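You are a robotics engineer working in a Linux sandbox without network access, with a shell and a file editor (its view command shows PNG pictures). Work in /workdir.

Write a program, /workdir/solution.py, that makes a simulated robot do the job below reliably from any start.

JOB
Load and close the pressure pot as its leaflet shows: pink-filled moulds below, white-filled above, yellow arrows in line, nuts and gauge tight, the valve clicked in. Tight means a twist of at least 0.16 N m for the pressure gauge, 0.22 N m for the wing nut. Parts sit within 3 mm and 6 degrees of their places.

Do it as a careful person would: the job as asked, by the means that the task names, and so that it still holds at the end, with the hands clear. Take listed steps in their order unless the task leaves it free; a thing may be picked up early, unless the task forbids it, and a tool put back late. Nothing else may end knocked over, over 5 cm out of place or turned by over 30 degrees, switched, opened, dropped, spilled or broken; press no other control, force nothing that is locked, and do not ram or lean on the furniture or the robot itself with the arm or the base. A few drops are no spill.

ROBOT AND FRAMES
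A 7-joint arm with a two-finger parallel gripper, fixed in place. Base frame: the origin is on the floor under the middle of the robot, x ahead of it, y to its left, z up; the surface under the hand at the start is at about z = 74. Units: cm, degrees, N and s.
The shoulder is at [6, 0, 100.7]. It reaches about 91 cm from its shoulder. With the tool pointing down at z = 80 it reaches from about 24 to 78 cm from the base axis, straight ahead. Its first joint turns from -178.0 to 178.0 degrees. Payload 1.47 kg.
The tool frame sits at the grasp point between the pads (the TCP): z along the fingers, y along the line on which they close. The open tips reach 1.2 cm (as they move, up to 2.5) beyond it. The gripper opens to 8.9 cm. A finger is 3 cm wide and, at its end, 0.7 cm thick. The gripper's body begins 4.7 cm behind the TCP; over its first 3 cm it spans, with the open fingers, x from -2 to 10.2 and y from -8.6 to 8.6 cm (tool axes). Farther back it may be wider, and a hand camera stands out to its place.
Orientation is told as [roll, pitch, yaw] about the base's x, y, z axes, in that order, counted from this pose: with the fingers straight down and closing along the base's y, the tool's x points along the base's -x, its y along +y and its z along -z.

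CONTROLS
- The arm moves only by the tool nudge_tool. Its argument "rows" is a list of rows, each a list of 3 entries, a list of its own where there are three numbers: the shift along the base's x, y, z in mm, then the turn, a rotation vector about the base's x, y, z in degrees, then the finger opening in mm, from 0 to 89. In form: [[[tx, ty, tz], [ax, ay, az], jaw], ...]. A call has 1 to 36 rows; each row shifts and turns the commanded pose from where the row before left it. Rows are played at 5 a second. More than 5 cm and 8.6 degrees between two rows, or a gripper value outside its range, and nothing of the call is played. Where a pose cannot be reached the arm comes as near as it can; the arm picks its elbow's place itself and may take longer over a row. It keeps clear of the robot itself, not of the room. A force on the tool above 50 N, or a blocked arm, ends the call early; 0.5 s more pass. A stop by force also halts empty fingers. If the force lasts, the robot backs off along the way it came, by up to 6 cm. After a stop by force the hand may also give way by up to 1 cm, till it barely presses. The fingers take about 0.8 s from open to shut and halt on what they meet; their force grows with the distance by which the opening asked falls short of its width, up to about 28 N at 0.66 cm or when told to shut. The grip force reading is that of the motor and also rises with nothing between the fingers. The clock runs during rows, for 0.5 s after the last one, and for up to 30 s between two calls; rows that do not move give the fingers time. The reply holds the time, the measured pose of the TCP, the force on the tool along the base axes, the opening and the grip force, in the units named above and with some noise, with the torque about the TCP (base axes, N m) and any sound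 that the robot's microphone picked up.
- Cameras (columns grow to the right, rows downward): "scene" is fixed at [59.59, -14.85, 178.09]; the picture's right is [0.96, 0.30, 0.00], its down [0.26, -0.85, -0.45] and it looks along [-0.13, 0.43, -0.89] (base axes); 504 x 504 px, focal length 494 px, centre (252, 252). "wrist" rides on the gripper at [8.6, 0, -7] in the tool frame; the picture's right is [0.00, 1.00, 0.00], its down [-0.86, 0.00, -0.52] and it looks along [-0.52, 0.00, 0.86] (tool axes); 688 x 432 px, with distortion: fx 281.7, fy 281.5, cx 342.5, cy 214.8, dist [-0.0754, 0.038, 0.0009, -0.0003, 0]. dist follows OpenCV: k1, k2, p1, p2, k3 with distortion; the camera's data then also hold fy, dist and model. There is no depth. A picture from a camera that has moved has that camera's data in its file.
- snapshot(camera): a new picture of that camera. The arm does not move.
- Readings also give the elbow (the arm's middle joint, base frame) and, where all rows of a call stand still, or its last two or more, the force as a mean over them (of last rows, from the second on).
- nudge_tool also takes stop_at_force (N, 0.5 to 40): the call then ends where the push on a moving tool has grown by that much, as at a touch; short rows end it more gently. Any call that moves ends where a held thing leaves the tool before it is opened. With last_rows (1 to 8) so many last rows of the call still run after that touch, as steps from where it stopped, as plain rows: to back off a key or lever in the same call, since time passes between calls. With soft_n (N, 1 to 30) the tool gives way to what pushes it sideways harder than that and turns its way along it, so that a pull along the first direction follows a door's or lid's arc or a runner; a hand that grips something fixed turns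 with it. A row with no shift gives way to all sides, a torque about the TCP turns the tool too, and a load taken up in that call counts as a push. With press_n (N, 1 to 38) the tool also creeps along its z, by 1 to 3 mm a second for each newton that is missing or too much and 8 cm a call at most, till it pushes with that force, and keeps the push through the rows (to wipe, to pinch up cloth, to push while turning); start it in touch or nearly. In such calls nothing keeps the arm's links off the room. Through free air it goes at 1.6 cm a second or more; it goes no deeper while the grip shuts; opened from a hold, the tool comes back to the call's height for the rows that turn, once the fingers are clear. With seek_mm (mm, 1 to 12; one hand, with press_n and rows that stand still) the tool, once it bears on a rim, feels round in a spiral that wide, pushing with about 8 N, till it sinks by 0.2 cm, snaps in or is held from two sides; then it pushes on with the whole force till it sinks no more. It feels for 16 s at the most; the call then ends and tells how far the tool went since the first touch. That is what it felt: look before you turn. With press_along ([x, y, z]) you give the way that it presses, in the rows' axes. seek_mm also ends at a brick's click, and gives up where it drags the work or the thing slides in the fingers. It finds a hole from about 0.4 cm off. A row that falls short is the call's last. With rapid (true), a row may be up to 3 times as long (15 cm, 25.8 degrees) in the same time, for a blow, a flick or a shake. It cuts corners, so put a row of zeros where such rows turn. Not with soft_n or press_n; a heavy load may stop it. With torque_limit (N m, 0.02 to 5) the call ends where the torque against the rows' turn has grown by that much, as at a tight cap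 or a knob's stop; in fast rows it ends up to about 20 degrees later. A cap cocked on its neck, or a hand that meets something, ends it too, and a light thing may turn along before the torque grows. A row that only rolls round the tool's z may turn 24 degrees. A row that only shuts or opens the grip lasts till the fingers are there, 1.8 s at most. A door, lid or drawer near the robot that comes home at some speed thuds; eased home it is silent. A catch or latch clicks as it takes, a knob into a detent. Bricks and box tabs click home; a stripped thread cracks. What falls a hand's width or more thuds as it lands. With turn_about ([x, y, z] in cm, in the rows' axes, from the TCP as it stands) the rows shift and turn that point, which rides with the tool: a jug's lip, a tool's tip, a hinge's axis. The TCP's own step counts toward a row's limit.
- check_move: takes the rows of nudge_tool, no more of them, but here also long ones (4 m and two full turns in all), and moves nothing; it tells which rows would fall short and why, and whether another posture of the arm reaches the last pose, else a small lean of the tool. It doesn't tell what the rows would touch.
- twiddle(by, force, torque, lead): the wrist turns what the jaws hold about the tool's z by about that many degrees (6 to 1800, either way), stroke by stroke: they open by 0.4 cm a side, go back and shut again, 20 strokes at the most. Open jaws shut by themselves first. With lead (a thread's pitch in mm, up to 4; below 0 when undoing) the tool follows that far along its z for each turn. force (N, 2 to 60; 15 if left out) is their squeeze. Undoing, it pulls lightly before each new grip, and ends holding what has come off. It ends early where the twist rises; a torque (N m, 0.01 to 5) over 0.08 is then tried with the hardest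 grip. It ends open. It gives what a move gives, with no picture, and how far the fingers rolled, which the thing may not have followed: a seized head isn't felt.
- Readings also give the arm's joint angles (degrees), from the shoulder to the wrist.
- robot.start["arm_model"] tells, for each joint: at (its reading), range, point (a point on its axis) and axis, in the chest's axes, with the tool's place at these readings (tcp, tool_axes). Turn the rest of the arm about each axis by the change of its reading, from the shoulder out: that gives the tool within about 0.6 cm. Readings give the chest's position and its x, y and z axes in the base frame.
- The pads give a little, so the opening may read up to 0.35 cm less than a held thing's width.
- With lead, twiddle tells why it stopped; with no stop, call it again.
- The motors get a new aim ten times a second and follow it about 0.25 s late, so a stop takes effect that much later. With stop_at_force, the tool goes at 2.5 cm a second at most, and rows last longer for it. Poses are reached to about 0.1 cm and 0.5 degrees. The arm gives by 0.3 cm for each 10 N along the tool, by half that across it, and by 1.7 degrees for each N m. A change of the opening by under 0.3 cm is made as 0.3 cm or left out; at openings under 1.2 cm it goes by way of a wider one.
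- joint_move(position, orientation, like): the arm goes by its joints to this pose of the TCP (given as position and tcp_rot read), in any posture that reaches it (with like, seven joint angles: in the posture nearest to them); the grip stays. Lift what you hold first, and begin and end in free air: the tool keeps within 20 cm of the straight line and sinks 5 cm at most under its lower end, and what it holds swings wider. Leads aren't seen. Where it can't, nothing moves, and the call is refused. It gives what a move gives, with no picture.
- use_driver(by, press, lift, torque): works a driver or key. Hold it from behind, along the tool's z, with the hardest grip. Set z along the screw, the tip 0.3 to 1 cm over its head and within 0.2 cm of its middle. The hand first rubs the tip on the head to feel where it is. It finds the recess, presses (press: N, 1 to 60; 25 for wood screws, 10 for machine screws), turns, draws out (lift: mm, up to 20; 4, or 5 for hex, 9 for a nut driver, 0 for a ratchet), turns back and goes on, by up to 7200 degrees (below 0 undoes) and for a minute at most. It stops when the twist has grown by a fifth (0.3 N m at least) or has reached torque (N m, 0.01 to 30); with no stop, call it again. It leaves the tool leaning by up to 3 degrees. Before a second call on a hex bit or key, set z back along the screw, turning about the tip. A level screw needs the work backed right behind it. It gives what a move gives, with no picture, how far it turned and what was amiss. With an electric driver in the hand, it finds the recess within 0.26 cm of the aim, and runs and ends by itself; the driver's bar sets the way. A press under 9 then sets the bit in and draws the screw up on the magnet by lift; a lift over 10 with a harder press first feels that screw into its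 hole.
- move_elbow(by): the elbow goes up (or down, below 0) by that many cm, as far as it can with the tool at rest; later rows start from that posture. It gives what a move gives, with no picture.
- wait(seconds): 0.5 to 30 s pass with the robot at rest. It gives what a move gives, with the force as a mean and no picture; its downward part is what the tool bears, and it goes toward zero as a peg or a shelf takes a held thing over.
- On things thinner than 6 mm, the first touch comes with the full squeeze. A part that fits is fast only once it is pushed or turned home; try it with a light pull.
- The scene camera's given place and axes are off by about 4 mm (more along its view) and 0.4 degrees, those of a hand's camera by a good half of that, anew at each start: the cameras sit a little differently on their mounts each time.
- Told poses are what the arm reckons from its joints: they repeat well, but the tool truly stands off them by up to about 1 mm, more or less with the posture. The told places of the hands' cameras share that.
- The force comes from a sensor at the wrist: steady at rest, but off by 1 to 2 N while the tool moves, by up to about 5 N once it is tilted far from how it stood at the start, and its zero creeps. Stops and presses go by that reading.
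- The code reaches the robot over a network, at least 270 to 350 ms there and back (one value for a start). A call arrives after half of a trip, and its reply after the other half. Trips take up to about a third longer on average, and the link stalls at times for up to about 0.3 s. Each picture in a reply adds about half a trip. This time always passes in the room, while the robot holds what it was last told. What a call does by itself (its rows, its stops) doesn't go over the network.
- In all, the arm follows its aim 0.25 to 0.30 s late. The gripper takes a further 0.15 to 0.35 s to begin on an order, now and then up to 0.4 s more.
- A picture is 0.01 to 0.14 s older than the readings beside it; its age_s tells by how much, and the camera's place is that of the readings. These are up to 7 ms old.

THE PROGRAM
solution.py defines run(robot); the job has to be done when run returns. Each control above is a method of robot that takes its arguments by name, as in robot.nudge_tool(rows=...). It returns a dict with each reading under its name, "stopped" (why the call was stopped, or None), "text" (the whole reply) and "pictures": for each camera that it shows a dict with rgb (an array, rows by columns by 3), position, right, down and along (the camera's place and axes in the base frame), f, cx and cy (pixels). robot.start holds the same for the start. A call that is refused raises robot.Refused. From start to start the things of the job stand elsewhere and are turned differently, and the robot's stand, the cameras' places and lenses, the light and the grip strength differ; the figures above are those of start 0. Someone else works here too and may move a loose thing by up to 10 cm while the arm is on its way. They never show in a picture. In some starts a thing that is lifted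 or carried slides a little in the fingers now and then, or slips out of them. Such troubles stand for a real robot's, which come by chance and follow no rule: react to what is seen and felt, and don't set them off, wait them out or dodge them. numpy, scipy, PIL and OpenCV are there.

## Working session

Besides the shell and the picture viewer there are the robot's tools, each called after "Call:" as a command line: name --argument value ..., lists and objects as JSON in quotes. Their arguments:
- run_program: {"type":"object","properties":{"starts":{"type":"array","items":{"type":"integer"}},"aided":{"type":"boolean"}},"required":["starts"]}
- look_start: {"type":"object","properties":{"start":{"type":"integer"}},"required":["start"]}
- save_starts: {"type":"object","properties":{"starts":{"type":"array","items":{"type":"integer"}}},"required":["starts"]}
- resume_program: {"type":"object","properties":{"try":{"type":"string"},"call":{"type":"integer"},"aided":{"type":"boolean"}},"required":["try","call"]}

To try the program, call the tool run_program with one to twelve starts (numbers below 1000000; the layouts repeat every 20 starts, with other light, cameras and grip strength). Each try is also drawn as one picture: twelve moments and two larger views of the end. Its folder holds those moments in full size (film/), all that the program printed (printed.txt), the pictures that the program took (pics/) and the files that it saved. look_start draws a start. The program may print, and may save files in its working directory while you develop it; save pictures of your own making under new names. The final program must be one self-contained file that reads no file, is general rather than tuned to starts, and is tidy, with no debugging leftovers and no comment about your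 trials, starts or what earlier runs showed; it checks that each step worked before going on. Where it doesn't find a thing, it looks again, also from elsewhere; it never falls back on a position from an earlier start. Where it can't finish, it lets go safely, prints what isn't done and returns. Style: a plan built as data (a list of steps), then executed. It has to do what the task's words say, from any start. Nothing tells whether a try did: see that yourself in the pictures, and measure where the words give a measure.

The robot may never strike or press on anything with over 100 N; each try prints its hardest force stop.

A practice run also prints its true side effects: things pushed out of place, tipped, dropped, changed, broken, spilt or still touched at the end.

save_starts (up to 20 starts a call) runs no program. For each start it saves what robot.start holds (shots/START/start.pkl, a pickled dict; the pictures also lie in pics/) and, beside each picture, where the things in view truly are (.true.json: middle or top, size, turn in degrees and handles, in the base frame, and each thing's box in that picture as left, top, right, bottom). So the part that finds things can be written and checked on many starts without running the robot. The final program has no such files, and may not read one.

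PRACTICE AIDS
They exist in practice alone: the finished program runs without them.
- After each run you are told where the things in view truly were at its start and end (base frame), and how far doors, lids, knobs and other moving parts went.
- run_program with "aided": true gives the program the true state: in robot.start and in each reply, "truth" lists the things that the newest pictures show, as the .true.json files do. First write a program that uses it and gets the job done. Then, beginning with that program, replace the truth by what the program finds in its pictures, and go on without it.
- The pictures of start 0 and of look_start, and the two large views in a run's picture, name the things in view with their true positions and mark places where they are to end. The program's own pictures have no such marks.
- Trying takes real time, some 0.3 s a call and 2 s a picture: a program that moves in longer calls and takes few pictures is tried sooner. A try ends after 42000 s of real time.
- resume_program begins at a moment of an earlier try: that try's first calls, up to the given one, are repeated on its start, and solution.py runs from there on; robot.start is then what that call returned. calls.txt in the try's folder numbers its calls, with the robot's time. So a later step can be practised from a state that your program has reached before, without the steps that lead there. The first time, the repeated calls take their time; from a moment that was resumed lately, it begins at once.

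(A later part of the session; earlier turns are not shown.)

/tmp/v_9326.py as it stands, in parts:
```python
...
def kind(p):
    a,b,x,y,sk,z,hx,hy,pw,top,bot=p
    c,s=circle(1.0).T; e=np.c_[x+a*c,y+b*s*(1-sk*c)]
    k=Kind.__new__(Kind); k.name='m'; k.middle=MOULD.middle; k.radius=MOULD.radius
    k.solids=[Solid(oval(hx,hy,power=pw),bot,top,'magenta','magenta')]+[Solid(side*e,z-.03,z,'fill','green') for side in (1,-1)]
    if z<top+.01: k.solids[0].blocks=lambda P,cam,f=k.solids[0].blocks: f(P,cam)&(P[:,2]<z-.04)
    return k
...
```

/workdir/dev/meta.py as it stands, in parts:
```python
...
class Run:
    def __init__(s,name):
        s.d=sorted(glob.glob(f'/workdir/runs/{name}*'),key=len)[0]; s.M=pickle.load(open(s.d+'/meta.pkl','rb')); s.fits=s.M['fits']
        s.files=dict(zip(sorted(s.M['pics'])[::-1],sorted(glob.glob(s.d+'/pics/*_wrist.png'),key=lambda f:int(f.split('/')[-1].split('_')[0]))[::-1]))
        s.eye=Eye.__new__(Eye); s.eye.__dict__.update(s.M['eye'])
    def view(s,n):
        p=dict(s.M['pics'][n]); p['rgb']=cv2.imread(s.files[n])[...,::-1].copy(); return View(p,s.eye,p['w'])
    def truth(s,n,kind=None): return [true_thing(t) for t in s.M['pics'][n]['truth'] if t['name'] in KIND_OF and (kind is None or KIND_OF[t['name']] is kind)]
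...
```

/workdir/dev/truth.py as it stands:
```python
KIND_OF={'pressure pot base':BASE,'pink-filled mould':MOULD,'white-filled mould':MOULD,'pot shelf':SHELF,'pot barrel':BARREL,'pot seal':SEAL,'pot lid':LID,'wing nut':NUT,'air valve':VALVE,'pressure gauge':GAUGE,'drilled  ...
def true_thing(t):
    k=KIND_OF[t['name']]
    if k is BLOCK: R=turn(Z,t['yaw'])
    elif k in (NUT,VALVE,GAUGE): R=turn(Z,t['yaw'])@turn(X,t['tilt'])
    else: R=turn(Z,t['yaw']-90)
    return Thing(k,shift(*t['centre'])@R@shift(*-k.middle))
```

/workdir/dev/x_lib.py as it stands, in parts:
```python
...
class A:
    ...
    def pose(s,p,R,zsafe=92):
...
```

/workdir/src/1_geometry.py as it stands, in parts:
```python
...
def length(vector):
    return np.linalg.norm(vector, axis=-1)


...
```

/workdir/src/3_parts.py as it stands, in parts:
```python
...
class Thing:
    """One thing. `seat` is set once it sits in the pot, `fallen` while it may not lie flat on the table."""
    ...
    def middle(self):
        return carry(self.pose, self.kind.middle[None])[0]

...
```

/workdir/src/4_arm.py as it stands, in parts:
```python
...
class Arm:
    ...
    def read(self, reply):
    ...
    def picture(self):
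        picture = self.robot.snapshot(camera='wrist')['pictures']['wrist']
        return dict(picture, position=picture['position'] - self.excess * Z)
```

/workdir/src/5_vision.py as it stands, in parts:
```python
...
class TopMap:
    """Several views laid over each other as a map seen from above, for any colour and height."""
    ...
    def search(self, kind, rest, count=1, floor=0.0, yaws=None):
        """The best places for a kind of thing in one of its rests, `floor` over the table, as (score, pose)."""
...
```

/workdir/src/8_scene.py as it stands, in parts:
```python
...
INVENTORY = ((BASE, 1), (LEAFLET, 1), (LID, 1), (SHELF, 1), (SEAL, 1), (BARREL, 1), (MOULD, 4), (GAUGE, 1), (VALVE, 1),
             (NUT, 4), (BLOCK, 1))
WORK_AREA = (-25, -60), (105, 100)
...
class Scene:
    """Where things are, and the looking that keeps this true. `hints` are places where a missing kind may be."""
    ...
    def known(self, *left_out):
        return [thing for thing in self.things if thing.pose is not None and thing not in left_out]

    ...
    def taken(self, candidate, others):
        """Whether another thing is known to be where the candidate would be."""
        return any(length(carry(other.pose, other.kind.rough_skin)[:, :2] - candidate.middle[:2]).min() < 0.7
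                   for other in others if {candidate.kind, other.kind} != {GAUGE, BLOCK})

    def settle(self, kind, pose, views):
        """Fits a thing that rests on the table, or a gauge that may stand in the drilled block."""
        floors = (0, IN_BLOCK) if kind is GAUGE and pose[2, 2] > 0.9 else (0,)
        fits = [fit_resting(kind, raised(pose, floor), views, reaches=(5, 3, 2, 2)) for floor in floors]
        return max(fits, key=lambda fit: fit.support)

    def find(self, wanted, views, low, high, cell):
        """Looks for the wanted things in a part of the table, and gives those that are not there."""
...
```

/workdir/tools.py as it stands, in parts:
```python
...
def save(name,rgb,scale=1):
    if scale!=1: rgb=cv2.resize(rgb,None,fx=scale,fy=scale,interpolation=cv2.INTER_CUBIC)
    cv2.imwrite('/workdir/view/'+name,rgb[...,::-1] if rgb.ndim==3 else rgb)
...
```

Call:
run_program --starts '[776,797,818,839,850,875,880,901]' --aided false

```text
start 776: the program ran to its end; ended at 2313 s after 1139 calls; force stops 0; side effects: none; picture: runs/035_start776/film.png
truly, at the start (base frame, cm): pressure pot base middle [43.6, 49.9, 79.4], turned -51.0 degrees; pot shelf middle [11.1, 49.2, 76.9], turned -35.0 degrees; pink-filled mould middle [19.0, 36.0, 74.8], turned -26.0 degrees; pink-filled mould middle [34.6, 33.0, 74.8], turned -35.0 degrees; white-filled mould middle [28.7, 27.2, 74.8], turned 152.0 degrees; white-filled mould middle [24.1, 42.2, 74.8], turned -27.0 degrees; pot barrel middle [27.0, 63.0, 77.7], turned 33.0 degrees; pot seal middle [2.5, 73.7, 74.5], turned -46.0 degrees; pot lid middle [46.7, 16.6, 75.4], turned 120.0 degrees; pressure gauge middle [62.6, 37.8, 75.8], turned 157.0 degrees; air valve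 middle [60.8, 2.9, 75.1], turned -61.0 degrees; wing nut middle [61.3, 22.3, 74.8], turned -62.0 degrees; wing nut middle [66.3, 33.3, 74.8], turned 39.0 degrees; wing nut middle [68.5, 28.0, 74.8], turned -127.0 degrees; wing nut middle [55.7, 40.2, 74.8], turned 147.0 degrees
truly, at the end (base frame, cm): pressure pot base middle [43.6, 49.9, 79.4], turned -52.0 degrees; pot shelf middle [44.1, 50.4, 78.7], turned -52.0 degrees; pot barrel middle [44.1, 50.3, 78.9], turned 11.0 degrees; pot seal middle [44.1, 50.2, 82.5], turned -68.0 degrees; pot lid middle [44.2, 50.3, 84.5], turned -52.0 degrees; pressure gauge middle [41.3, 53.9, 86.1], turned -25.0 degrees; air valve middle [47.0, 46.7, 85.9], turned -61.0 degrees; wing nut middle [34.7, 52.8, 84.8], turned -118.0 degrees; wing nut middle [43.8, 60.0, 84.8], turned -142.0 degrees; wing nut middle [53.5, 47.8, 84.8], turned 75.0 degrees; wing nut middle [44.4, 40.6, 84.8], turned -109.0 degrees; pressure pot leaflet middle [55.0, 70.1, 87.3], turned -41.0 degrees; drilled block middle [54.1, 32.9, 74.9], turned -45.0 degrees
The pressure pot is loaded and closed. []

start 797: the program ran to its end; ended at 2645 s after 1344 calls; force stops 0; side effects: none; picture: runs/035_start797/film.png
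truly, at the start (base frame, cm): pressure pot base middle [56.0, 19.6, 79.4], turned 172.0 degrees; pot shelf middle [37.4, 44.6, 76.9], turned 21.0 degrees; pink-filled mould middle [32.2, 27.1, 74.8], turned 81.0 degrees; pink-filled mould middle [42.1, 12.9, 74.8], turned -90.0 degrees; white-filled mould middle [33.7, 15.1, 74.8], turned -30.0 degrees; white-filled mould middle [41.4, 24.8, 74.8], turned -98.0 degrees; pot barrel middle [59.0, 42.1, 77.7], turned 151.0 degrees; pot seal middle [52.4, 68.3, 74.5], turned 33.0 degrees; pot lid middle [41.0, -5.7, 75.4], turned 170.0 degrees; pressure gauge middle [67.0, -7.8, 75.8], turned 147.0 degrees; air valve middle [53.2, -28.7, 75.1], turned -79.0 degrees; wing nut middle [45.1, -26.6, 74.8], turned 17.0 degrees; wing nut middle [66.6, -16.2, 74.8], turned 54.0 degrees; wing nut middle [54.6, -13.6, 74.8], turned -77.0 degrees; wing nut middle [51.1, -22.2, 74.8], turned -81.0 degrees; drilled block middle [56.5, 0.0, 74.9], turned -90.0 degrees
truly, at the end (base frame, cm): pressure pot base middle [56.0, 19.6, 79.4], turned 172.0 degrees; pot shelf middle [55.9, 18.9, 78.7], turned -8.0 degrees; pink-filled mould middle [56.5, 22.2, 76.6], turned -8.0 degrees; pot barrel middle [55.9, 18.8, 78.9], turned -80.0 degrees; pot seal middle [55.8, 18.8, 82.5], turned 22.0 degrees; pot lid middle [56.0, 18.9, 84.5], turned 172.0 degrees; pressure gauge middle [67.0, -15.7, 75.8], turned -148.0 degrees; air valve middle [51.4, 19.6, 85.9], turned 26.0 degrees; wing nut middle [64.5, 23.6, 84.8], turned 44.0 degrees; wing nut middle [62.8, 12.1, 84.8], turned -86.0 degrees; wing nut middle [49.1, 25.9, 84.8], turned 129.0 degrees; wing nut middle [47.4, 14.4, 84.8], turned 134.0 degrees; pressure pot leaflet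 middle [82.3, 25.9, 87.3], turned -86.0 degrees; drilled block middle [56.5, 0.0, 74.9], turned -90.0 degrees
Stopped: there is no free way for the arm. Not done: put the gauge in ['24:there is no free way for the arm', '24:there is no free way for the arm', '24:there is no free way for the arm', '24:there is no free way for the arm', '24:there is no free way for the arm', '24:there is no free way for the arm', '24:there is no free way for the arm', '24:there is no free way for the arm']

start 818: the program ran to its end; ended at 468 s after 199 calls; force stops 0; side effects: none; picture: runs/035_start818/film.png
truly, at the start (base frame, cm): pressure pot base middle [43.2, 38.8, 79.4], turned -43.0 degrees; pot shelf middle [21.1, 31.6, 76.9], turned -44.0 degrees; pink-filled mould middle [1.4, 50.6, 74.8], turned 29.0 degrees; pink-filled mould middle [60.6, 32.6, 74.8], turned -116.0 degrees; white-filled mould middle [29.5, 18.5, 74.8], turned -46.0 degrees; white-filled mould middle [36.1, 25.3, 74.8], turned -67.0 degrees; pot barrel middle [29.7, 51.6, 77.7], turned 45.0 degrees; pot seal middle [12.5, 69.0, 74.5], turned -64.0 degrees; pot lid middle [47.8, 12.7, 75.4], turned 45.0 degrees; pressure gauge middle [55.4, 24.5, 76.7], turned -45.0 degrees; air valve middle [62.7, 8.0, 75.1], turned -148.0 degrees; wing nut middle [71.5, 22.5, 74.8], turned -35.0 degrees; wing nut middle [69.8, 4.0, 74.8], turned -40.0 degrees; wing nut middle [57.8, 2.1, 74.8], turned 94.0 degrees; wing nut middle [64.0, -0.8, 74.8], turned 173.0 degrees; drilled block middle [57.6, 22.3, 74.9], turned -45.0 degrees
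truly, at the end (base frame, cm): pressure pot base middle [43.2, 38.8, 79.4], turned -43.0 degrees; pot shelf middle [21.1, 31.6, 76.9], turned -44.0 degrees; pink-filled mould middle [1.4, 50.6, 74.8], turned 29.0 degrees; pink-filled mould middle [60.6, 32.6, 74.8], turned -116.0 degrees; white-filled mould middle [29.5, 18.5, 74.8], turned -46.0 degrees; white-filled mould middle [36.1, 25.3, 74.8], turned -67.0 degrees; pot barrel middle [29.7, 51.6, 77.7], turned 45.0 degrees; pot seal middle [12.5, 69.0, 74.5], turned -64.0 degrees; pot lid middle [47.8, 12.7, 75.4], turned 45.0 degrees; pressure gauge middle [55.4, 24.5, 76.7], turned -45.0 degrees
Stopped: there is no free way for the arm. Not done: find the parts; m ['0:there is no free way for the arm', '0:there is no free way for the arm', '0:there is no free way for the arm', '0:there is no free way for the arm', '0:there is no free way for the arm', '0:there is no free way for the arm', '0:there is no free way for the arm', '0:there is no free way for the arm']

start 839: the program ran to its end; ended at 2528 s after 1236 calls; force stops 0; side effects: none; picture: runs/035_start839/film.png
truly, at the start (base frame, cm): pressure pot base middle [42.8, 42.4, 79.4], turned -41.0 degrees; pot shelf middle [15.5, 43.8, 76.9], turned -38.0 degrees; pink-filled mould middle [19.4, 26.9, 74.8], turned -36.0 degrees; pink-filled mould middle [36.5, 23.9, 74.8], turned -43.0 degrees; white-filled mould middle [29.8, 20.5, 74.8], turned -42.0 degrees; white-filled mould middle [29.4, 35.7, 74.8], turned -40.0 degrees; pot barrel middle [28.8, 56.2, 77.7], turned 48.0 degrees; pot seal middle [0.7, 64.0, 74.5], turned 29.0 degrees; pot lid middle [47.7, 12.9, 75.4], turned -50.0 degrees; pressure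 gauge middle [61.1, 29.4, 75.8], turned -40.0 degrees; air valve middle [64.8, 39.4, 75.1], turned -9.0 degrees; wing nut middle [35.7, 5.0, 74.8], turned 112.0 degrees; wing nut middle [59.3, 5.6, 74.8], turned 17.0 degrees; wing nut middle [68.7, 1.4, 74.8], turned 135.0 degrees; wing nut middle [76.0, 7.8, 74.8], turned -90.0 degrees
truly, at the end (base frame, cm): pressure pot base middle [42.8, 42.4, 79.4], turned -40.0 degrees; pot shelf middle [43.2, 42.9, 78.7], turned -40.0 degrees; pink-filled mould middle [41.0, 40.4, 76.6], turned -41.0 degrees; white-filled mould middle [40.9, 40.4, 79.6], turned -40.0 degrees; pot barrel middle [43.2, 42.9, 78.9], turned 53.0 degrees; pot seal middle [43.2, 42.9, 82.5], turned -27.0 degrees; pot lid middle [43.2, 42.8, 84.5], turned -40.0 degrees; pressure gauge middle [39.7, 45.8, 86.1], turned -147.0 degrees; air valve middle [46.7, 39.9, 85.9], turned -31.0 degrees; wing nut middle [41.0, 52.3, 84.8], turned -76.0 degrees; wing nut middle [45.3, 33.3, 84.8], turned -92.0 degrees; wing nut middle [33.4, 43.5, 84.8], turned 46.0 degrees; wing nut middle [52.8, 42.2, 84.8], turned 69.0 degrees; pressure pot leaflet middle [50.3, 66.9, 87.3], turned -49.0 degrees; drilled block middle [54.1, 25.8, 74.9], turned -45.0 degrees
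The pressure pot is loaded and closed. []

start 850: the program ran to its end; ended at 2509 s after 1281 calls; force stops 0; side effects: none; picture: runs/035_start850/film.png
truly, at the start (base frame, cm): pressure pot base middle [42.5, 45.5, 79.4], turned -45.0 degrees; pot shelf middle [16.1, 44.1, 76.9], turned -56.0 degrees; pink-filled mould middle [23.8, 32.2, 74.8], turned -33.0 degrees; pink-filled mould middle [36.7, 30.5, 74.8], turned -64.0 degrees; white-filled mould middle [35.3, 20.7, 74.8], turned -46.0 degrees; white-filled mould middle [28.7, 37.2, 74.8], turned -40.0 degrees; pot barrel middle [29.7, 58.7, 77.7], turned 45.0 degrees; pot seal middle [2.9, 63.7, 74.5], turned -106.0 degrees; pot lid middle [52.4, 13.9, 75.4], turned 148.0 degrees; pressure gauge middle [65.5, 20.8, 75.8], turned 159.0 degrees; air valve middle [53.4, 37.6, 75.1], turned -62.0 degrees; wing nut middle [74.1, 4.8, 74.8], turned 118.0 degrees; wing nut middle [68.3, 33.7, 74.8], turned 39.0 degrees; wing nut middle [77.4, 13.1, 74.8], turned 43.0 degrees; wing nut middle [59.9, 41.2, 74.8], turned -76.0 degrees; drilled block middle [57.6, 29.3, 74.9], turned -45.0 degrees
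truly, at the end (base frame, cm): pressure pot base middle [42.5, 45.5, 79.4], turned -45.0 degrees; pot shelf middle [42.9, 46.0, 78.7], turned -45.0 degrees; pink-filled mould middle [40.6, 43.6, 76.6], turned -45.0 degrees; white-filled mould middle [40.7, 43.7, 79.6], turned 135.0 degrees; pot barrel middle [43.1, 45.9, 78.9], turned 45.0 degrees; pot seal middle [43.0, 45.9, 82.5], turned -151.0 degrees; pot lid middle [43.0, 46.0, 84.5], turned -45.0 degrees; pressure gauge middle [39.8, 49.2, 86.1], turned -61.0 degrees; air valve middle [46.2, 42.7, 85.9], turned -59.0 degrees; wing nut middle [33.3, 47.4, 84.8], turned -140.0 degrees; wing nut middle [41.6, 55.5, 84.8], turned -161.0 degrees; wing nut middle [52.5, 44.4, 84.8], turned 109.0 degrees; wing nut middle [44.3, 36.3, 84.8], turned -133.0 degrees; pressure pot leaflet middle [61.6, 62.8, 87.3], turned -51.0 degrees; drilled block middle [57.6, 29.3, 74.9], turned -45.0 degrees
The pressure pot is loaded and closed. []

start 875: the program ran to its end; ended at 2655 s after 1320 calls; force stops 0; side effects: none; picture: runs/035_start875/film.png
truly, at the start (base frame, cm): pressure pot base middle [50.0, 42.5, 79.4], turned -43.0 degrees; pot shelf middle [20.6, 45.5, 76.9], turned -106.0 degrees; pink-filled mould middle [32.8, 31.1, 74.8], turned -44.0 degrees; pink-filled mould middle [43.6, 29.0, 74.8], turned -38.0 degrees; white-filled mould middle [38.8, 22.5, 74.8], turned -60.0 degrees; white-filled mould middle [34.2, 38.1, 74.8], turned -40.0 degrees; pot barrel middle [34.1, 59.5, 77.7], turned 56.0 degrees; pot seal middle [12.1, 71.0, 74.5], turned 102.0 degrees; pot lid middle [53.6, 14.7, 75.4], turned -43.0 degrees; pressure gauge middle [70.5, 6.0, 75.8], turned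 121.0 degrees; air valve middle [80.1, -0.2, 75.1], turned -175.0 degrees; wing nut middle [65.4, -2.0, 74.8], turned 143.0 degrees; wing nut middle [73.1, 30.9, 74.8], turned 153.0 degrees; wing nut middle [60.9, 4.5, 74.8], turned 33.0 degrees; wing nut middle [80.8, 9.0, 74.8], turned 89.0 degrees
truly, at the end (base frame, cm): pressure pot base middle [50.0, 42.5, 79.4], turned -43.0 degrees; pot shelf middle [50.4, 43.0, 78.7], turned -43.0 degrees; pink-filled mould middle [48.1, 40.6, 76.6], turned 137.0 degrees; pot barrel middle [50.5, 43.0, 78.9], turned 42.0 degrees; pot seal middle [50.5, 43.0, 82.5], turned 71.0 degrees; pot lid middle [50.5, 43.0, 84.5], turned -43.0 degrees; pressure gauge middle [47.1, 46.1, 86.1], turned -67.0 degrees; air valve middle [53.9, 39.8, 85.9], turned -59.0 degrees; wing nut middle [40.8, 44.1, 84.8], turned -139.0 degrees; wing nut middle [52.1, 33.4, 84.8], turned -146.0 degrees; wing nut middle [48.7, 52.5, 84.8], turned 162.0 degrees; wing nut middle [60.1, 41.8, 84.8], turned 143.0 degrees; pressure pot leaflet middle [69.2, 59.7, 87.3], turned -58.0 degrees; drilled block middle [64.7, 29.3, 74.9], turned -45.0 degrees
The pressure pot is loaded and closed. ['3:the mould slipped out', '6:the mould slipped out', '8:the barrel slipped out']

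start 880: the program ran to its end; ended at 2453 s after 1259 calls; force stops 0; side effects: none; picture: runs/035_start880/film.png
truly, at the start (base frame, cm): pressure pot base middle [47.8, 49.3, 79.4], turned 135.0 degrees; pot shelf middle [17.4, 48.1, 76.9], turned -46.0 degrees; pink-filled mould middle [23.3, 36.2, 74.8], turned -40.0 degrees; pink-filled mould middle [40.7, 33.2, 74.8], turned 52.0 degrees; white-filled mould middle [34.1, 26.1, 74.8], turned -42.0 degrees; white-filled mould middle [34.3, 39.7, 74.8], turned -16.0 degrees; pot barrel middle [33.2, 63.6, 77.7], turned 42.0 degrees; pot seal middle [16.2, 77.1, 74.5], turned 152.0 degrees; pot lid middle [50.1, 17.0, 75.4], turned -136.0 degrees; pressure gauge middle [62.6, 42.8, 75.8], turned -6.0 degrees; air valve middle [75.5, 40.7, 75.1], turned -19.0 degrees; wing nut middle [63.9, -2.7, 74.8], turned 30.0 degrees; wing nut middle [72.8, 27.5, 74.8], turned 137.0 degrees; wing nut middle [60.5, 3.6, 74.8], turned 104.0 degrees; wing nut middle [77.7, 22.8, 74.8], turned 2.0 degrees
truly, at the end (base frame, cm): pressure pot base middle [47.8, 49.2, 79.4], turned 135.0 degrees; pot shelf middle [47.4, 48.8, 78.7], turned -44.0 degrees; pink-filled mould middle [45.1, 46.4, 76.6], turned 136.0 degrees; pot barrel middle [47.3, 48.8, 78.9], turned 42.0 degrees; pot seal middle [47.3, 48.9, 82.5], turned 178.0 degrees; pot lid middle [47.5, 48.8, 84.5], turned 135.0 degrees; pressure gauge middle [50.7, 45.5, 86.1], turned 165.0 degrees; air valve middle [44.2, 52.0, 85.9], turned -51.0 degrees; wing nut middle [57.0, 47.5, 84.8], turned 87.0 degrees; wing nut middle [45.9, 58.4, 84.8], turned -120.0 degrees; wing nut middle [37.7, 50.2, 84.8], turned -5.0 degrees; wing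 nut middle [48.9, 39.2, 84.8], turned 101.0 degrees; pressure pot leaflet middle [60.1, 72.0, 87.3], turned -40.0 degrees; drilled block middle [61.2, 32.9, 74.9], turned -45.0 degrees
The pressure pot is loaded and closed. ['6:the mould slipped out', '10:the lid slipped out']

start 901: the program ran to its end; ended at 2539 s after 1288 calls; force stops 1, the hardest at 50 N; side effects: none; picture: runs/035_start901/film.png
truly, at the start (base frame, cm): pressure pot base middle [55.6, 19.4, 79.4], turned -101.0 degrees; pot shelf middle [36.5, 41.6, 76.9], turned -71.0 degrees; pink-filled mould middle [34.9, 24.6, 74.8], turned -89.0 degrees; pink-filled mould middle [41.6, 14.0, 74.8], turned -94.0 degrees; white-filled mould middle [33.0, 12.7, 74.8], turned -90.0 degrees; white-filled mould middle [41.6, 26.0, 74.8], turned -85.0 degrees; pot barrel middle [57.0, 40.9, 77.7], turned 4.0 degrees; pot seal middle [44.9, 63.7, 74.5], turned 136.0 degrees; pot lid middle [42.1, -4.9, 75.4], turned -74.0 degrees; pressure gauge middle [68.8, -23.5, 75.8], turned -146.0 degrees; air valve middle [65.2, -6.7, 75.1], turned -103.0 degrees; wing nut middle [41.3, -18.5, 74.8], turned -178.0 degrees; wing nut middle [63.9, -0.7, 74.8], turned 140.0 degrees; wing nut middle [60.0, -10.8, 74.8], turned -165.0 degrees; wing nut middle [73.7, -12.4, 74.8], turned -123.0 degrees; drilled block middle [56.5, 0.0, 74.9], turned -90.0 degrees
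truly, at the end (base frame, cm): pressure pot base middle [55.7, 19.4, 79.4], turned -101.0 degrees; pot shelf middle [56.3, 19.4, 78.7], turned -101.0 degrees; pot barrel middle [56.3, 19.4, 78.9], turned -141.0 degrees; pot seal middle [56.2, 19.3, 82.5], turned -12.0 degrees; pot lid middle [56.3, 19.3, 84.5], turned -101.0 degrees; pressure gauge middle [57.2, 23.8, 86.1], turned -149.0 degrees; air valve middle [55.5, 14.8, 85.9], turned -43.0 degrees; wing nut middle [52.0, 28.1, 84.8], turned 31.0 degrees; wing nut middle [49.1, 12.7, 84.8], turned 124.0 degrees; wing nut middle [63.4, 25.9, 84.8], turned -97.0 degrees; wing nut middle [60.5, 10.5, 84.8], turned 93.0 degrees; pressure pot leaflet middle [82.7, 24.7, 87.3], turned -92.0 degrees; drilled block middle [56.5, 0.0, 74.9], turned -90.0 degrees
The pressure pot is loaded and closed. []
```

```bash
cd /workdir; dev/lg 035_start797 24 24 c | head -16; echo ....; dev/lg 035_start818 0 0 c | head -46 | cut -c1-130; echo ....; grep -n -B7 -A5 "50 N\|above 50\|force on the tool [a-bd-z]" runs/035_start901/log.txt | cut -c1-210 | head -30
```

```text
STEP 24 put the gauge in its port call 1093 t2224 cpu79 mb254
   c1094 2227s joint  > (63.22 -7.30 87.96) F(.3 -.1 -.9) Tz0.01 w8.88  
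   c1095 2229s nudge 3r (0 0 -40.7) 0° j89 {sf12} > (63.24 -7.33 83.91) F(.1 .1 -.6) Tz0.00 w8.88  
 = locate (67.12 -7.72 75.85) pink0.00 err()
 = next_carry w4.1 final1 tilt 0>0
   c1097 2232s nudge 2r (0 0 20.7) 0° j89  > (63.18 -7.28 85.95) F(0 .7 -1.1) Tz-.05 w8.88  
   c1098 2235s joint  > (67.05 -7.74 85.95) F(0 .5 -.6) Tz0.02 w8.88  
   c1099 2236s nudge 1r (0 0 0) 0° j54  > (67.08 -7.73 85.97) F(-.2 .3 -.7) Tz0.02 w5.40  
   c1100 2239s nudge 4r (0 0 -51.0) 0° j54 {sf12} > (67.09 -7.74 80.88) F(-.1 .2 -.9) Tz0.02 w5.40  
  fit#147 pick gauge [1101] s0.00 n160 d(0 -.01 0) (0 0 0) 
 = pick !! MOVED
   c1102 2242s nudge 4r (0 0 51.0) 0° j54  > (67.08 -7.68 85.90) F(.3 .2 -1.0) Tz0.01 w5.40  
   c1103 2243s nudge 1r (0 0 0) 0° j89  > (67.10 -7.69 85.93) F(.1 .1 -.8) Tz0.01 w8.88  
   c1104 2246s joint  > (63.40 -7.24 85.97) F(0 .2 -1.3) Tz-.01 w8.88  
   c1105 2247s nudge 2r (0 0 -20.7) 0° j89 {sf12} > (63.45 -7.28 83.91) F(.1 .2 -.7) Tz-.01 w8.88  
   c1107 2250s joint  > (50.10 -25.47 106.09) F(.1 .1 -.9) Tz0.00 w8.88  
....
STEP 0 find the parts call 0 t0 cpu1 mb100
   c1 4s joint  > (50.20 -25.51 105.96) F(.5 .1 -.1) Tz-.01 w8.88  
   c3 7s joint  > (56.81 -4.62 105.96) F(.1 -.1 .2) Tz0.00 w8.88  
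   c5 9s joint  > (53.88 17.33 106.07) F(.1 -.3 0) Tz0.03 w8.88  
   c7 12s joint  > (42.17 35.91 106.02) F(-.1 -.1 0) Tz0.00 w8.88  
   c9 14s joint  > (23.45 47.91 106.01) F(0 0 .1) Tz0.00 w8.88  
   c11 16s joint  > (1.57 50.73 105.99) F(0 .1 -.1) Tz0.00 w8.88  
   c13 43s joint  > (49.40 34.63 106.31) F(.2 0 .1) Tz0.01 w8.88  
   c14 46s joint  > (62.99 -18.64 106.04) F(.4 0 .3) Tz-.01 w8.88  
   c16 48s joint  > (65.45 7.55 106.05) F(.1 0 .1) Tz0.00 w8.88  
   c18 50s joint  > (56.77 32.02 105.99) F(0 -.1 .1) Tz0.01 w8.88  
   c20 53s joint  > (38.84 50.18 105.99) F(.1 .2 0) Tz-.02 w8.88  
   c22 56s joint  > (14.47 59.43 105.99) F(.1 .1 -.1) Tz0.00 w8.88  
!! TROUBLE there is no free way for the arm
 > put_back
   c24 58s nudge 4r (0 0 30.0) 0° j89  > (14.38 59.43 108.99) F(.1 .2 -.2) Tz0.00 w8.88  
   c25 61s joint  > (55.90 24.48 107.78) F(.2 .1 -.1) Tz0.00 w8.88  
   c26 64s joint  > (50.27 -25.49 105.98) F(.2 0 .2) Tz-.01 w8.88  
   c28 66s joint  > (56.79 -4.54 106.02) F(.2 .3 .3) Tz-.02 w8.88  
   c30 69s joint  > (53.94 17.39 106.02) F(-.2 -.1 0) Tz0.00 w8.88  
   c32 71s joint  > (42.20 35.94 105.98) F(.1 .2 0) Tz-.01 w8.88  
   c34 74s joint  > (23.45 47.89 105.99) F(.2 .1 .1) Tz0.02 w8.88  
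   c36 76s joint  > (1.55 50.70 105.98) F(-.2 .2 0) Tz-.02 w8.88  
   c38 101s joint  > (49.42 34.64 106.37) F(0 .1 0) Tz0.00 w8.88  
   c39 104s joint  > (63.11 -18.33 106.03) F(.2 .2 0) Tz-.01 w8.88  
   c41 107s joint  > (65.57 7.10 105.99) F(.1 0 .1) Tz0.01 w8.88  
   c43 110s joint  > (57.00 31.71 106.00) F(0 -.1 -.1) Tz0.01 w8.88  
   c45 112s joint  > (38.69 50.23 106.00) F(0 -.1 .1) Tz0.02 w8.88  
   c47 115s joint  > (14.51 59.37 105.99) F(-.1 0 -.1) Tz0.00 w8.88  
!! TROUBLE there is no free way for the arm
 > put_back
   c49 118s nudge 4r (0 0 30.0) 0° j89  > (14.37 59.39 109.01) F(0 -.1 -.1) Tz0.00 w8.88  
   c50 120s joint  > (55.98 24.22 107.55) F(.3 -.2 .5) Tz0.02 w8.88  
   c51 122s joint  > (50.06 -25.68 106.01) F(.1 -.2 -.1) Tz0.00 w8.88  
   c53 125s joint  > (56.85 -4.51 106.00) F(.1 -.1 .1) Tz0.01 w8.88  
   c55 128s joint  > (53.92 17.35 106.00) F(0 -.3 .1) Tz0.03 w8.88  
   c57 130s joint  > (42.07 36.01 105.94) F(.1 -.2 0) Tz0.01 w8.88  
   c59 132s joint  > (23.39 47.81 106.01) F(-.2 -.3 .1) Tz0.00 w8.88  
   c61 135s joint  > (1.69 50.84 105.97) F(0 -.1 0) Tz-.01 w8.88  
   c63 161s joint  > (49.42 34.63 106.34) F(.1 -.2 0) Tz0.02 w8.88  
   c64 164s joint  > (63.10 -18.39 105.90) F(.1 1.6 .5) Tz-.07 w8.88  
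   c66 166s joint  > (65.58 7.66 106.02) F(.2 0 .1) Tz0.02 w8.88  
   c68 169s joint  > (56.93 31.75 106.01) F(0 -.1 .2) Tz0.00 w8.88  
   c70 171s joint  > (38.64 50.35 106.02) F(.1 0 .1) Tz0.01 w8.88  
   c72 173s joint  > (14.46 59.34 106.06) F(.4 0 0) Tz0.04 w8.88  
!! TROUBLE there is no free way for the arm
....
12-   c13 44s joint  > (52.23 18.24 97.36) F(-0.2 -0.2 0.2) Tz0.00 w8.88  
13- = locate (55.63 19.50 79.40) pink0.00 err()
14- > touch
15-   c15 49s joint  > (59.43 18.78 83.99) F(0.1 -0.2 0.0) Tz0.01 w8.88  
16-   c16 52s nudge 1r (0.0 0.0 0.0) 0° j0  > (59.46 18.81 84.05) F(0.1 0.2 -0.1) Tz0.00 w0.00  
17-   c17 54s nudge 3r (0.0 0.0 -42.4) 0° j0 {'stop_at_force': 12} > (59.47 18.71 79.76) F(0.3 0.1 0.1) Tz0.01 w0.00  
18-   c18 56s nudge 1r (-0.1 0.5 -8.0) 0° j0  > (59.44 18.83 78.97) F(0.2 0.1 0.0) Tz0.00 w0.00  
19:   c19 58s nudge 9r (0.2 -0.7 -13.1) 0° j0 {'stop_at_force': 4} > (59.43 18.74 78.26) F(0.5 -0.3 1.0) Tz0.00 w0.00 stopped in row 7: the force on the tool passed its limit at 50 N (the  
20- = touch 0.004 tilt 0
21-   c20 60s nudge 4r (0.0 0.0 57.4) 0° j0  > (59.40 18.75 84.03) F(0.1 0.3 -0.5) Tz0.00 w0.00  
22-   c21 62s nudge 1r (0.0 0.0 0.0) 0° j89  > (59.41 18.76 84.01) F(0.2 0.4 0.0) Tz0.00 w8.88  
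23-   c22 64s joint  > (52.66 18.07 92.58) F(-0.5 0.2 0.1) Tz-0.04 w8.88  
24-   c24 67s joint  > (58.06 14.71 92.21) F(0.1 0.4 -0.2) Tz0.00 w8.88  
```

```bash
cd /workdir && grep -h "passed its limit" runs/0[23]*/log.txt | wc -l; grep -l "passed its limit" runs/0[23]*/log.txt; dev/v <<'E'
exec(open('dev/meta.py').read())
r=Run('035_start901'); print(r.M['calls'][19][2]['text'])
r=Run('035_start797')
ns=[n for n in sorted(r.M['pics']) if n>1100][:5]; print(ns)
ims=[cv2.resize(r.view(n).picture['rgb'],None,fx=.7,fy=.7) for n in ns[:4]]
T.save('a.png',np.vstack([np.hstack(ims[:2]),np.hstack(ims[2:])]))
E
dev/lg 035_start797 24 24 | head -20; dev/lg 035_start818 0 0 | head
```

```text
5
runs/020_start9/log.txt
runs/028_start260/log.txt
runs/028_start323/log.txt
runs/035_start901/log.txt
t: 57.7
position: [59.43, 18.74, 78.26]
tcp_rot: [0.2, 0.3, -130.8]
ft_force: [0.5, -0.3, 1.0]
ft_torque: [-0.01, -0.02, 0.0]
grip_width: 0.0
gripper_force: 0.0
joint angles: [19.4, 31.9, 0.0, 105.3, 0.0, 42.4, -29.9]
elbow: [24.8, 6.61, 122.79]
joints allow a turn about the tool's z of: [240.0, -180.0]
chest position: [-0.0, 0.0, 100.72]
chest axes: [[1.0, 0.0, 0.0], [0.0, 1.0, 0.0], [0.0, 0.0, 1.0]]
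stops so far: 1, the hardest at 50 N
stopped in row 7: the force on the tool passed its limit at 50 N (the readings are from after the stop); the commanded pose is now the measured one
[1101, 1106, 1108, 1110, 1112]
STEP 24 put the gauge in its port call 1093 t2224 cpu79 mb254
 = locate (67.12 -7.72 75.85) pink0.00 err()
 = next_carry w4.1 final1 tilt 0>0
  fit#147 pick gauge [1101] s0.00 n160 d(0 -.01 0) (0 0 0) 
 = pick !! MOVED
!! TROUBLE there is no free way for the arm
 > put_back
 > find_pot
  fit#149 track_pot lid [1132, 1134] s0.96 n399 d(0 -.05 0) (0 0 -.1) 
!! TROUBLE there is no free way for the arm
 > put_back
 > find_pot
  fit#151 track_pot lid [1162, 1164] s0.97 n399 d(-.02 0 0) (0 0 0) 
!! TROUBLE there is no free way for the arm
 > put_back
 > find_pot
  fit#153 track_pot lid [1192, 1194] s0.96 n400 d(.02 .03 0) (0 0 0) 
!! TROUBLE there is no free way for the arm
 > put_back
 > find_pot
STEP 0 find the parts call 0 t0 cpu1 mb100
!! TROUBLE there is no free way for the arm
 > put_back
!! TROUBLE there is no free way for the arm
 > put_back
!! TROUBLE there is no free way for the arm
 > put_back
!! TROUBLE there is no free way for the arm
 > put_back
!! TROUBLE there is no free way for the arm
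```

View /workdir/view/a.png

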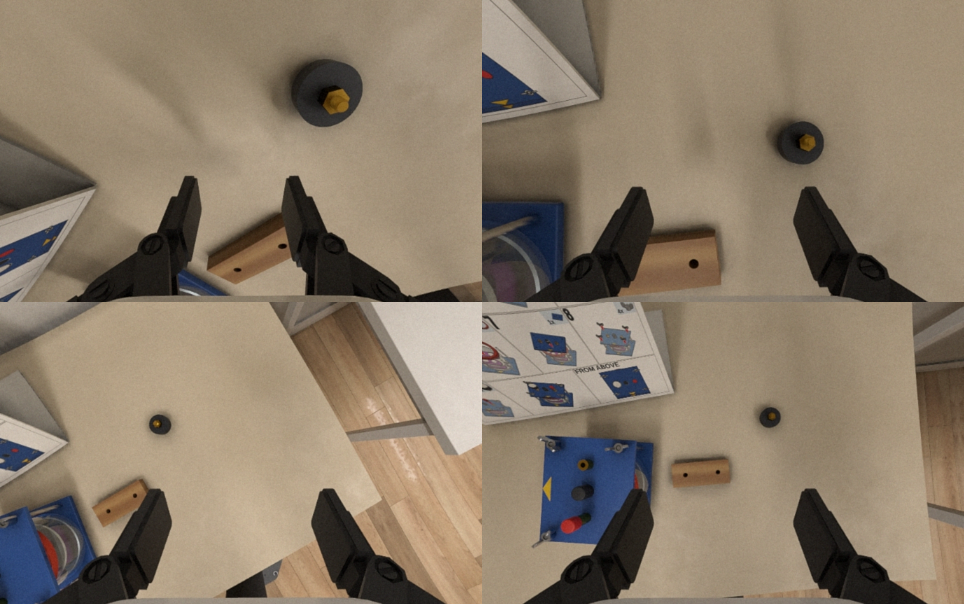

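```bash
cd /workdir && cat > dev/survey_run.py <<'E'
exec(open('dev/meta.py').read())
def survey_of(name,first=0,count=6):
    r=Run(name); ns=sorted(r.M['pics'])[first:first+count]; V=[r.view(n) for n in ns]
    class A: pass
    m=A(); m.chain=A(); m.chain.shoulder=np.array([6,0,100.7]); sc=Scene(None,m); sc.eye=r.eye
    return r,V,sc,sc.find(sc.things,V,*WORK_AREA,0.4)
E
dev/v <<'E'
exec(open('dev/survey_run.py').read())
r,V,sc,miss=survey_of('035_start818'); print([t.kind.name for t in miss])
for t in sc.known(): print(t.kind.name,t.middle.round(1),round(t.pose[2,2],2))
top=TopMap(V,*WORK_AREA,.4)
for t in miss:
    for rest in range(len(t.kind.rests)):
        for s,p in top.search(t.kind,rest,4):
            f=sc.settle(t.kind,p,V); print(t.kind.name,rest,round(s,2),Thing(t.kind,f.pose).middle.round(1),round(f.support,2),f.samples)
T.save('a.png',np.hstack([V[1].picture['rgb'],V[2].picture['rgb']]))
E
```

```text
['gauge']
base [43.4 38.8 79.4] 1.0
leaflet [64.7 49.  87.3] 1.0
lid [48.  12.4 75.4] 1.0
shelf [21.4 31.7 76.8] 1.0
seal [12.9 68.9 74.5] 1.0
barrel [30.  51.5 77.8] 1.0
mould [36.4 25.1 74.8] 1.0
mould [29.8 18.3 74.8] 1.0
mould [60.9 32.4 74.8] 1.0
mould [ 1.8 50.7 74.8] 1.0
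valve [62.9  7.7 75.1] 0.0
wing nut [58.   1.7 74.8] -0.01
wing nut [71.8 22.2 74.7] -0.5
wing nut [70.   3.6 74.7] -0.5
wing nut [64.3 -1.2 74.8] 0.01
drilled block [57.9 22.1 74.9] 1.0
gauge 0 0.5 [55.4 24.5 75.8] 0.41 782
gauge 0 0.44 [18.1 36.7 76.8] 0.2 275
gauge 0 0.44 [21.5 37.1 76.8] 0.24 223
gauge 0 0.43 [24.1 37.1 75.8] 0.16 259
gauge 1 0.4 [22.6 18.8 76.1] 0.06 267
gauge 1 0.38 [54.9 26.6 76.1] 0.19 520
gauge 1 0.36 [25.2 16.8 76.1] 0.14 290
gauge 1 0.35 [19.7 21.9 76.1] 0.13 270
```

View /workdir/view/a.png

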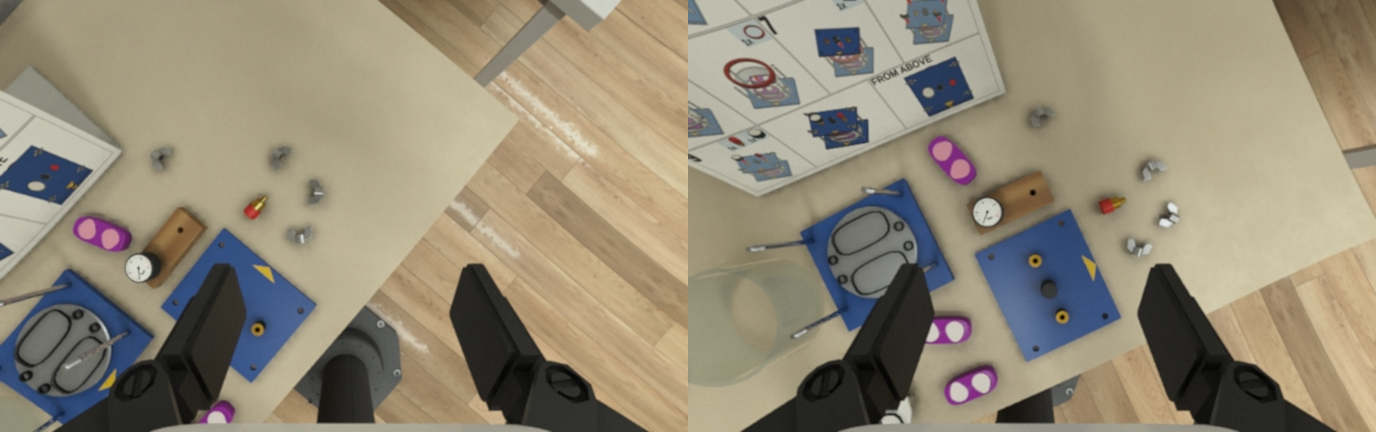

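```bash
cd /workdir && cat > dev/margins.py <<'E'
exec(open('dev/survey_run.py').read())
import os
cv2.setNumThreads(1)
R=[d for d in sorted(glob.glob('runs/0[23]*_start*')) if os.path.exists(d+'/meta.pkl') and os.path.exists(d+'/pics') and d[5:8] in WHICH][PART::2]
for d in R:
    r=Run(d[5:]); ns=sorted(r.M['pics'])[:6]
    if ns[0]>3: continue
    V=[r.view(n) for n in ns]; r.eye.mount=np.eye(4); s=int(d.split('start')[1])%20; TH=[true_thing(t) for t in T.truth(s) if t['name'] in KIND_OF]; out=[]
    sc=Scene(None,None); top=TopMap(V,*WORK_AREA,.4)
    for kind,count in INVENTORY:
        if kind not in KS: continue
        good={}; bad=0; top.layers={}
        for rest in range(len(kind.rests)):
            for score,pose in top.search(kind,rest,count+2):
                if score<=.15: continue
                f=sc.settle(kind,pose,V); w=score*f.support*min(f.samples/60,1); c=Thing(kind,f.pose)
                m=[i for i,t in enumerate(TH) if t.kind is kind and length((t.middle-c.middle)[:2])<2.5]
                if m: good[m[0]]=max(good.get(m[0],0),w)
                elif not sc.taken(c,[t for t in TH if t.kind.radius>kind.radius*1.2]): bad=max(bad,w)
        g=[good.get(i,0) for i,t in enumerate(TH) if t.kind is kind]
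        out.append('%s %s/%.2f'%(kind.name[:3],'%.2f'%min(g) if g else '-',bad))
    print(d[5:].replace('_start',':'),' '.join(out).replace('0.','.'),flush=True)
E
for p in 0 1; do (echo "PART=$p; WHICH=['028','031','033','035']; KS=[BASE,LID,SHELF,SEAL,BARREL,MOULD,GAUGE,VALVE,NUT]"; cat dev/margins.py) | OMP_NUM_THREADS=1 dev/v > /tmp/m$p.txt 2>&1 & done; wait; cat /tmp/m0.txt /tmp/m1.txt
```

```text
028:238 bas .43/.05 lid .53/.03 she .55/.05 sea .60/.03 bar .39/.03 mou .41/.21 gau .22/.11 val .45/.00 win .53/.28
028:260 bas .73/.05 lid .68/.05 she .70/.12 sea .74/.05 bar .48/.05 mou .51/.20 gau .70/.06 val .68/.00 win .68/.30
028:302 bas .68/.05 lid .66/.03 she .65/.05 sea .68/.03 bar .44/.02 mou .43/.24 gau .65/.08 val .62/.00 win .61/.27
028:345 bas .61/.05 lid .71/.01 she .64/.05 sea .81/.02 bar .48/.04 mou .41/.23 gau .61/.10 val .56/.00 win .62/.27
031:400 bas .43/.04 lid .37/.03 she .34/.04 sea .52/.05 bar .33/.03 mou .39/.18 gau .28/.05 val .38/.00 win .51/.26
031:442 bas .34/.04 lid .44/.02 she .56/.05 sea .36/.03 bar .32/.04 mou .35/.16 gau .33/.09 val .31/.00 win .40/.20
031:484 bas .41/.08 lid .63/.04 she .45/.04 sea .66/.05 bar .38/.05 mou .36/.20 gau .48/.08 val .58/.00 win .58/.35
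031:526 bas .54/.05 lid .60/.03 she .54/.05 sea .75/.05 bar .40/.06 mou .44/.18 gau .45/.07 val .41/.00 win .55/.27
033:608 bas .44/.05 lid .53/.05 she .60/.05 sea .60/.04 bar .32/.02 mou .42/.19 gau .47/.06 val .44/.00 win .48/.24
033:650 bas .55/.04 lid .55/.03 she .60/.04 sea .71/.03 bar .37/.01 mou .40/.20 gau .44/.11 val .55/.00 win .53/.30
033:692 bas .60/.10 lid .61/.02 she .52/.05 sea .64/.04 bar .43/.04 mou .40/.20 gau .35/.08 val .47/.00 win .43/.23
033:734 bas .74/.05 lid .71/.04 she .65/.05 sea .78/.03 bar .55/.02 mou .40/.20 gau .64/.04 val .57/.00 win .66/.29
035:776 bas .60/.05 lid .69/.02 she .50/.05 sea .62/.04 bar .40/.03 mou .43/.18 gau .50/.05 val .52/.00 win .51/.31
035:818 bas .41/.04 lid .59/.04 she .47/.05 sea .54/.02 bar .36/.02 mou .37/.24 gau .21/.05 val .42/.00 win .52/.28
035:850 bas .49/.04 lid .46/.03 she .60/.04 sea .68/.02 bar .27/.02 mou .36/.18 gau .43/.11 val .46/.00 win .53/.26
035:880 bas .59/.04 lid .58/.05 she .50/.05 sea .59/.06 bar .39/.02 mou .45/.21 gau .44/.06 val .53/.00 win .54/.30
028:259 bas .72/.05 lid .71/.03 she .60/.04 sea .80/.03 bar .47/.04 mou .36/.21 gau .56/.10 val .62/.00 win .55/.29
028:281 bas .56/.04 lid .71/.06 she .55/.03 sea .64/.04 bar .42/.04 mou .44/.19 gau .48/.10 val .56/.00 win .59/.23
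028:323 bas .36/.04 lid .35/.02 she .41/.04 sea .57/.03 bar .26/.03 mou .28/.22 gau .35/.08 val .37/.00 win .42/.24
028:366 bas .50/.04 lid .57/.03 she .65/.05 sea .70/.04 bar .42/.03 mou .48/.20 gau .52/.06 val .39/.00 win .50/.34
031:421 bas .66/.05 lid .71/.05 she .59/.04 sea .72/.05 bar .57/.03 mou .44/.20 gau .60/.09 val .57/.00 win .67/.28
031:463 bas .58/.05 lid .52/.03 she .55/.05 sea .70/.03 bar .45/.03 mou .32/.26 gau .25/.05 val .48/.00 win .54/.28
031:505 bas .49/.05 lid .58/.01 she .60/.04 sea .78/.03 bar .46/.04 mou .32/.19 gau .51/.09 val .68/.00 win .53/.28
031:547 bas .44/.06 lid .38/.03 she .34/.04 sea .40/.03 bar .42/.03 mou .41/.17 gau .44/.05 val .50/.00 win .49/.27
033:629 bas .40/.05 lid .56/.02 she .48/.03 sea .58/.02 bar .40/.02 mou .00/.22 gau .38/.06 val .38/.00 win .47/.30
033:671 bas .25/.03 lid .40/.02 she .39/.04 sea .60/.02 bar .24/.02 mou .25/.15 gau .36/.05 val .37/.00 win .42/.22
033:713 bas .60/.03 lid .60/.03 she .51/.04 sea .58/.04 bar .44/.04 mou .48/.21 gau .35/.05 val .59/.00 win .56/.28
033:755 bas .50/.04 lid .50/.05 she .48/.05 sea .57/.04 bar .41/.03 mou .42/.28 gau .38/.04 val .55/.00 win .54/.27
035:797 bas .37/.05 lid .63/.03 she .33/.03 sea .47/.02 bar .37/.03 mou .45/.21 gau .43/.11 val .54/.00 win .56/.32
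035:839 bas .54/.04 lid .60/.02 she .57/.03 sea .74/.02 bar .44/.04 mou .37/.18 gau .42/.08 val .45/.00 win .58/.23
035:875 bas .40/.04 lid .46/.01 she .45/.04 sea .69/.04 bar .40/.03 mou .39/.27 gau .37/.06 val .44/.00 win .48/.25
035:901 bas .51/.04 lid .68/.02 she .52/.04 sea .72/.04 bar .41/.03 mou .41/.19 gau .54/.12 val .51/.00 win .58/.25
```

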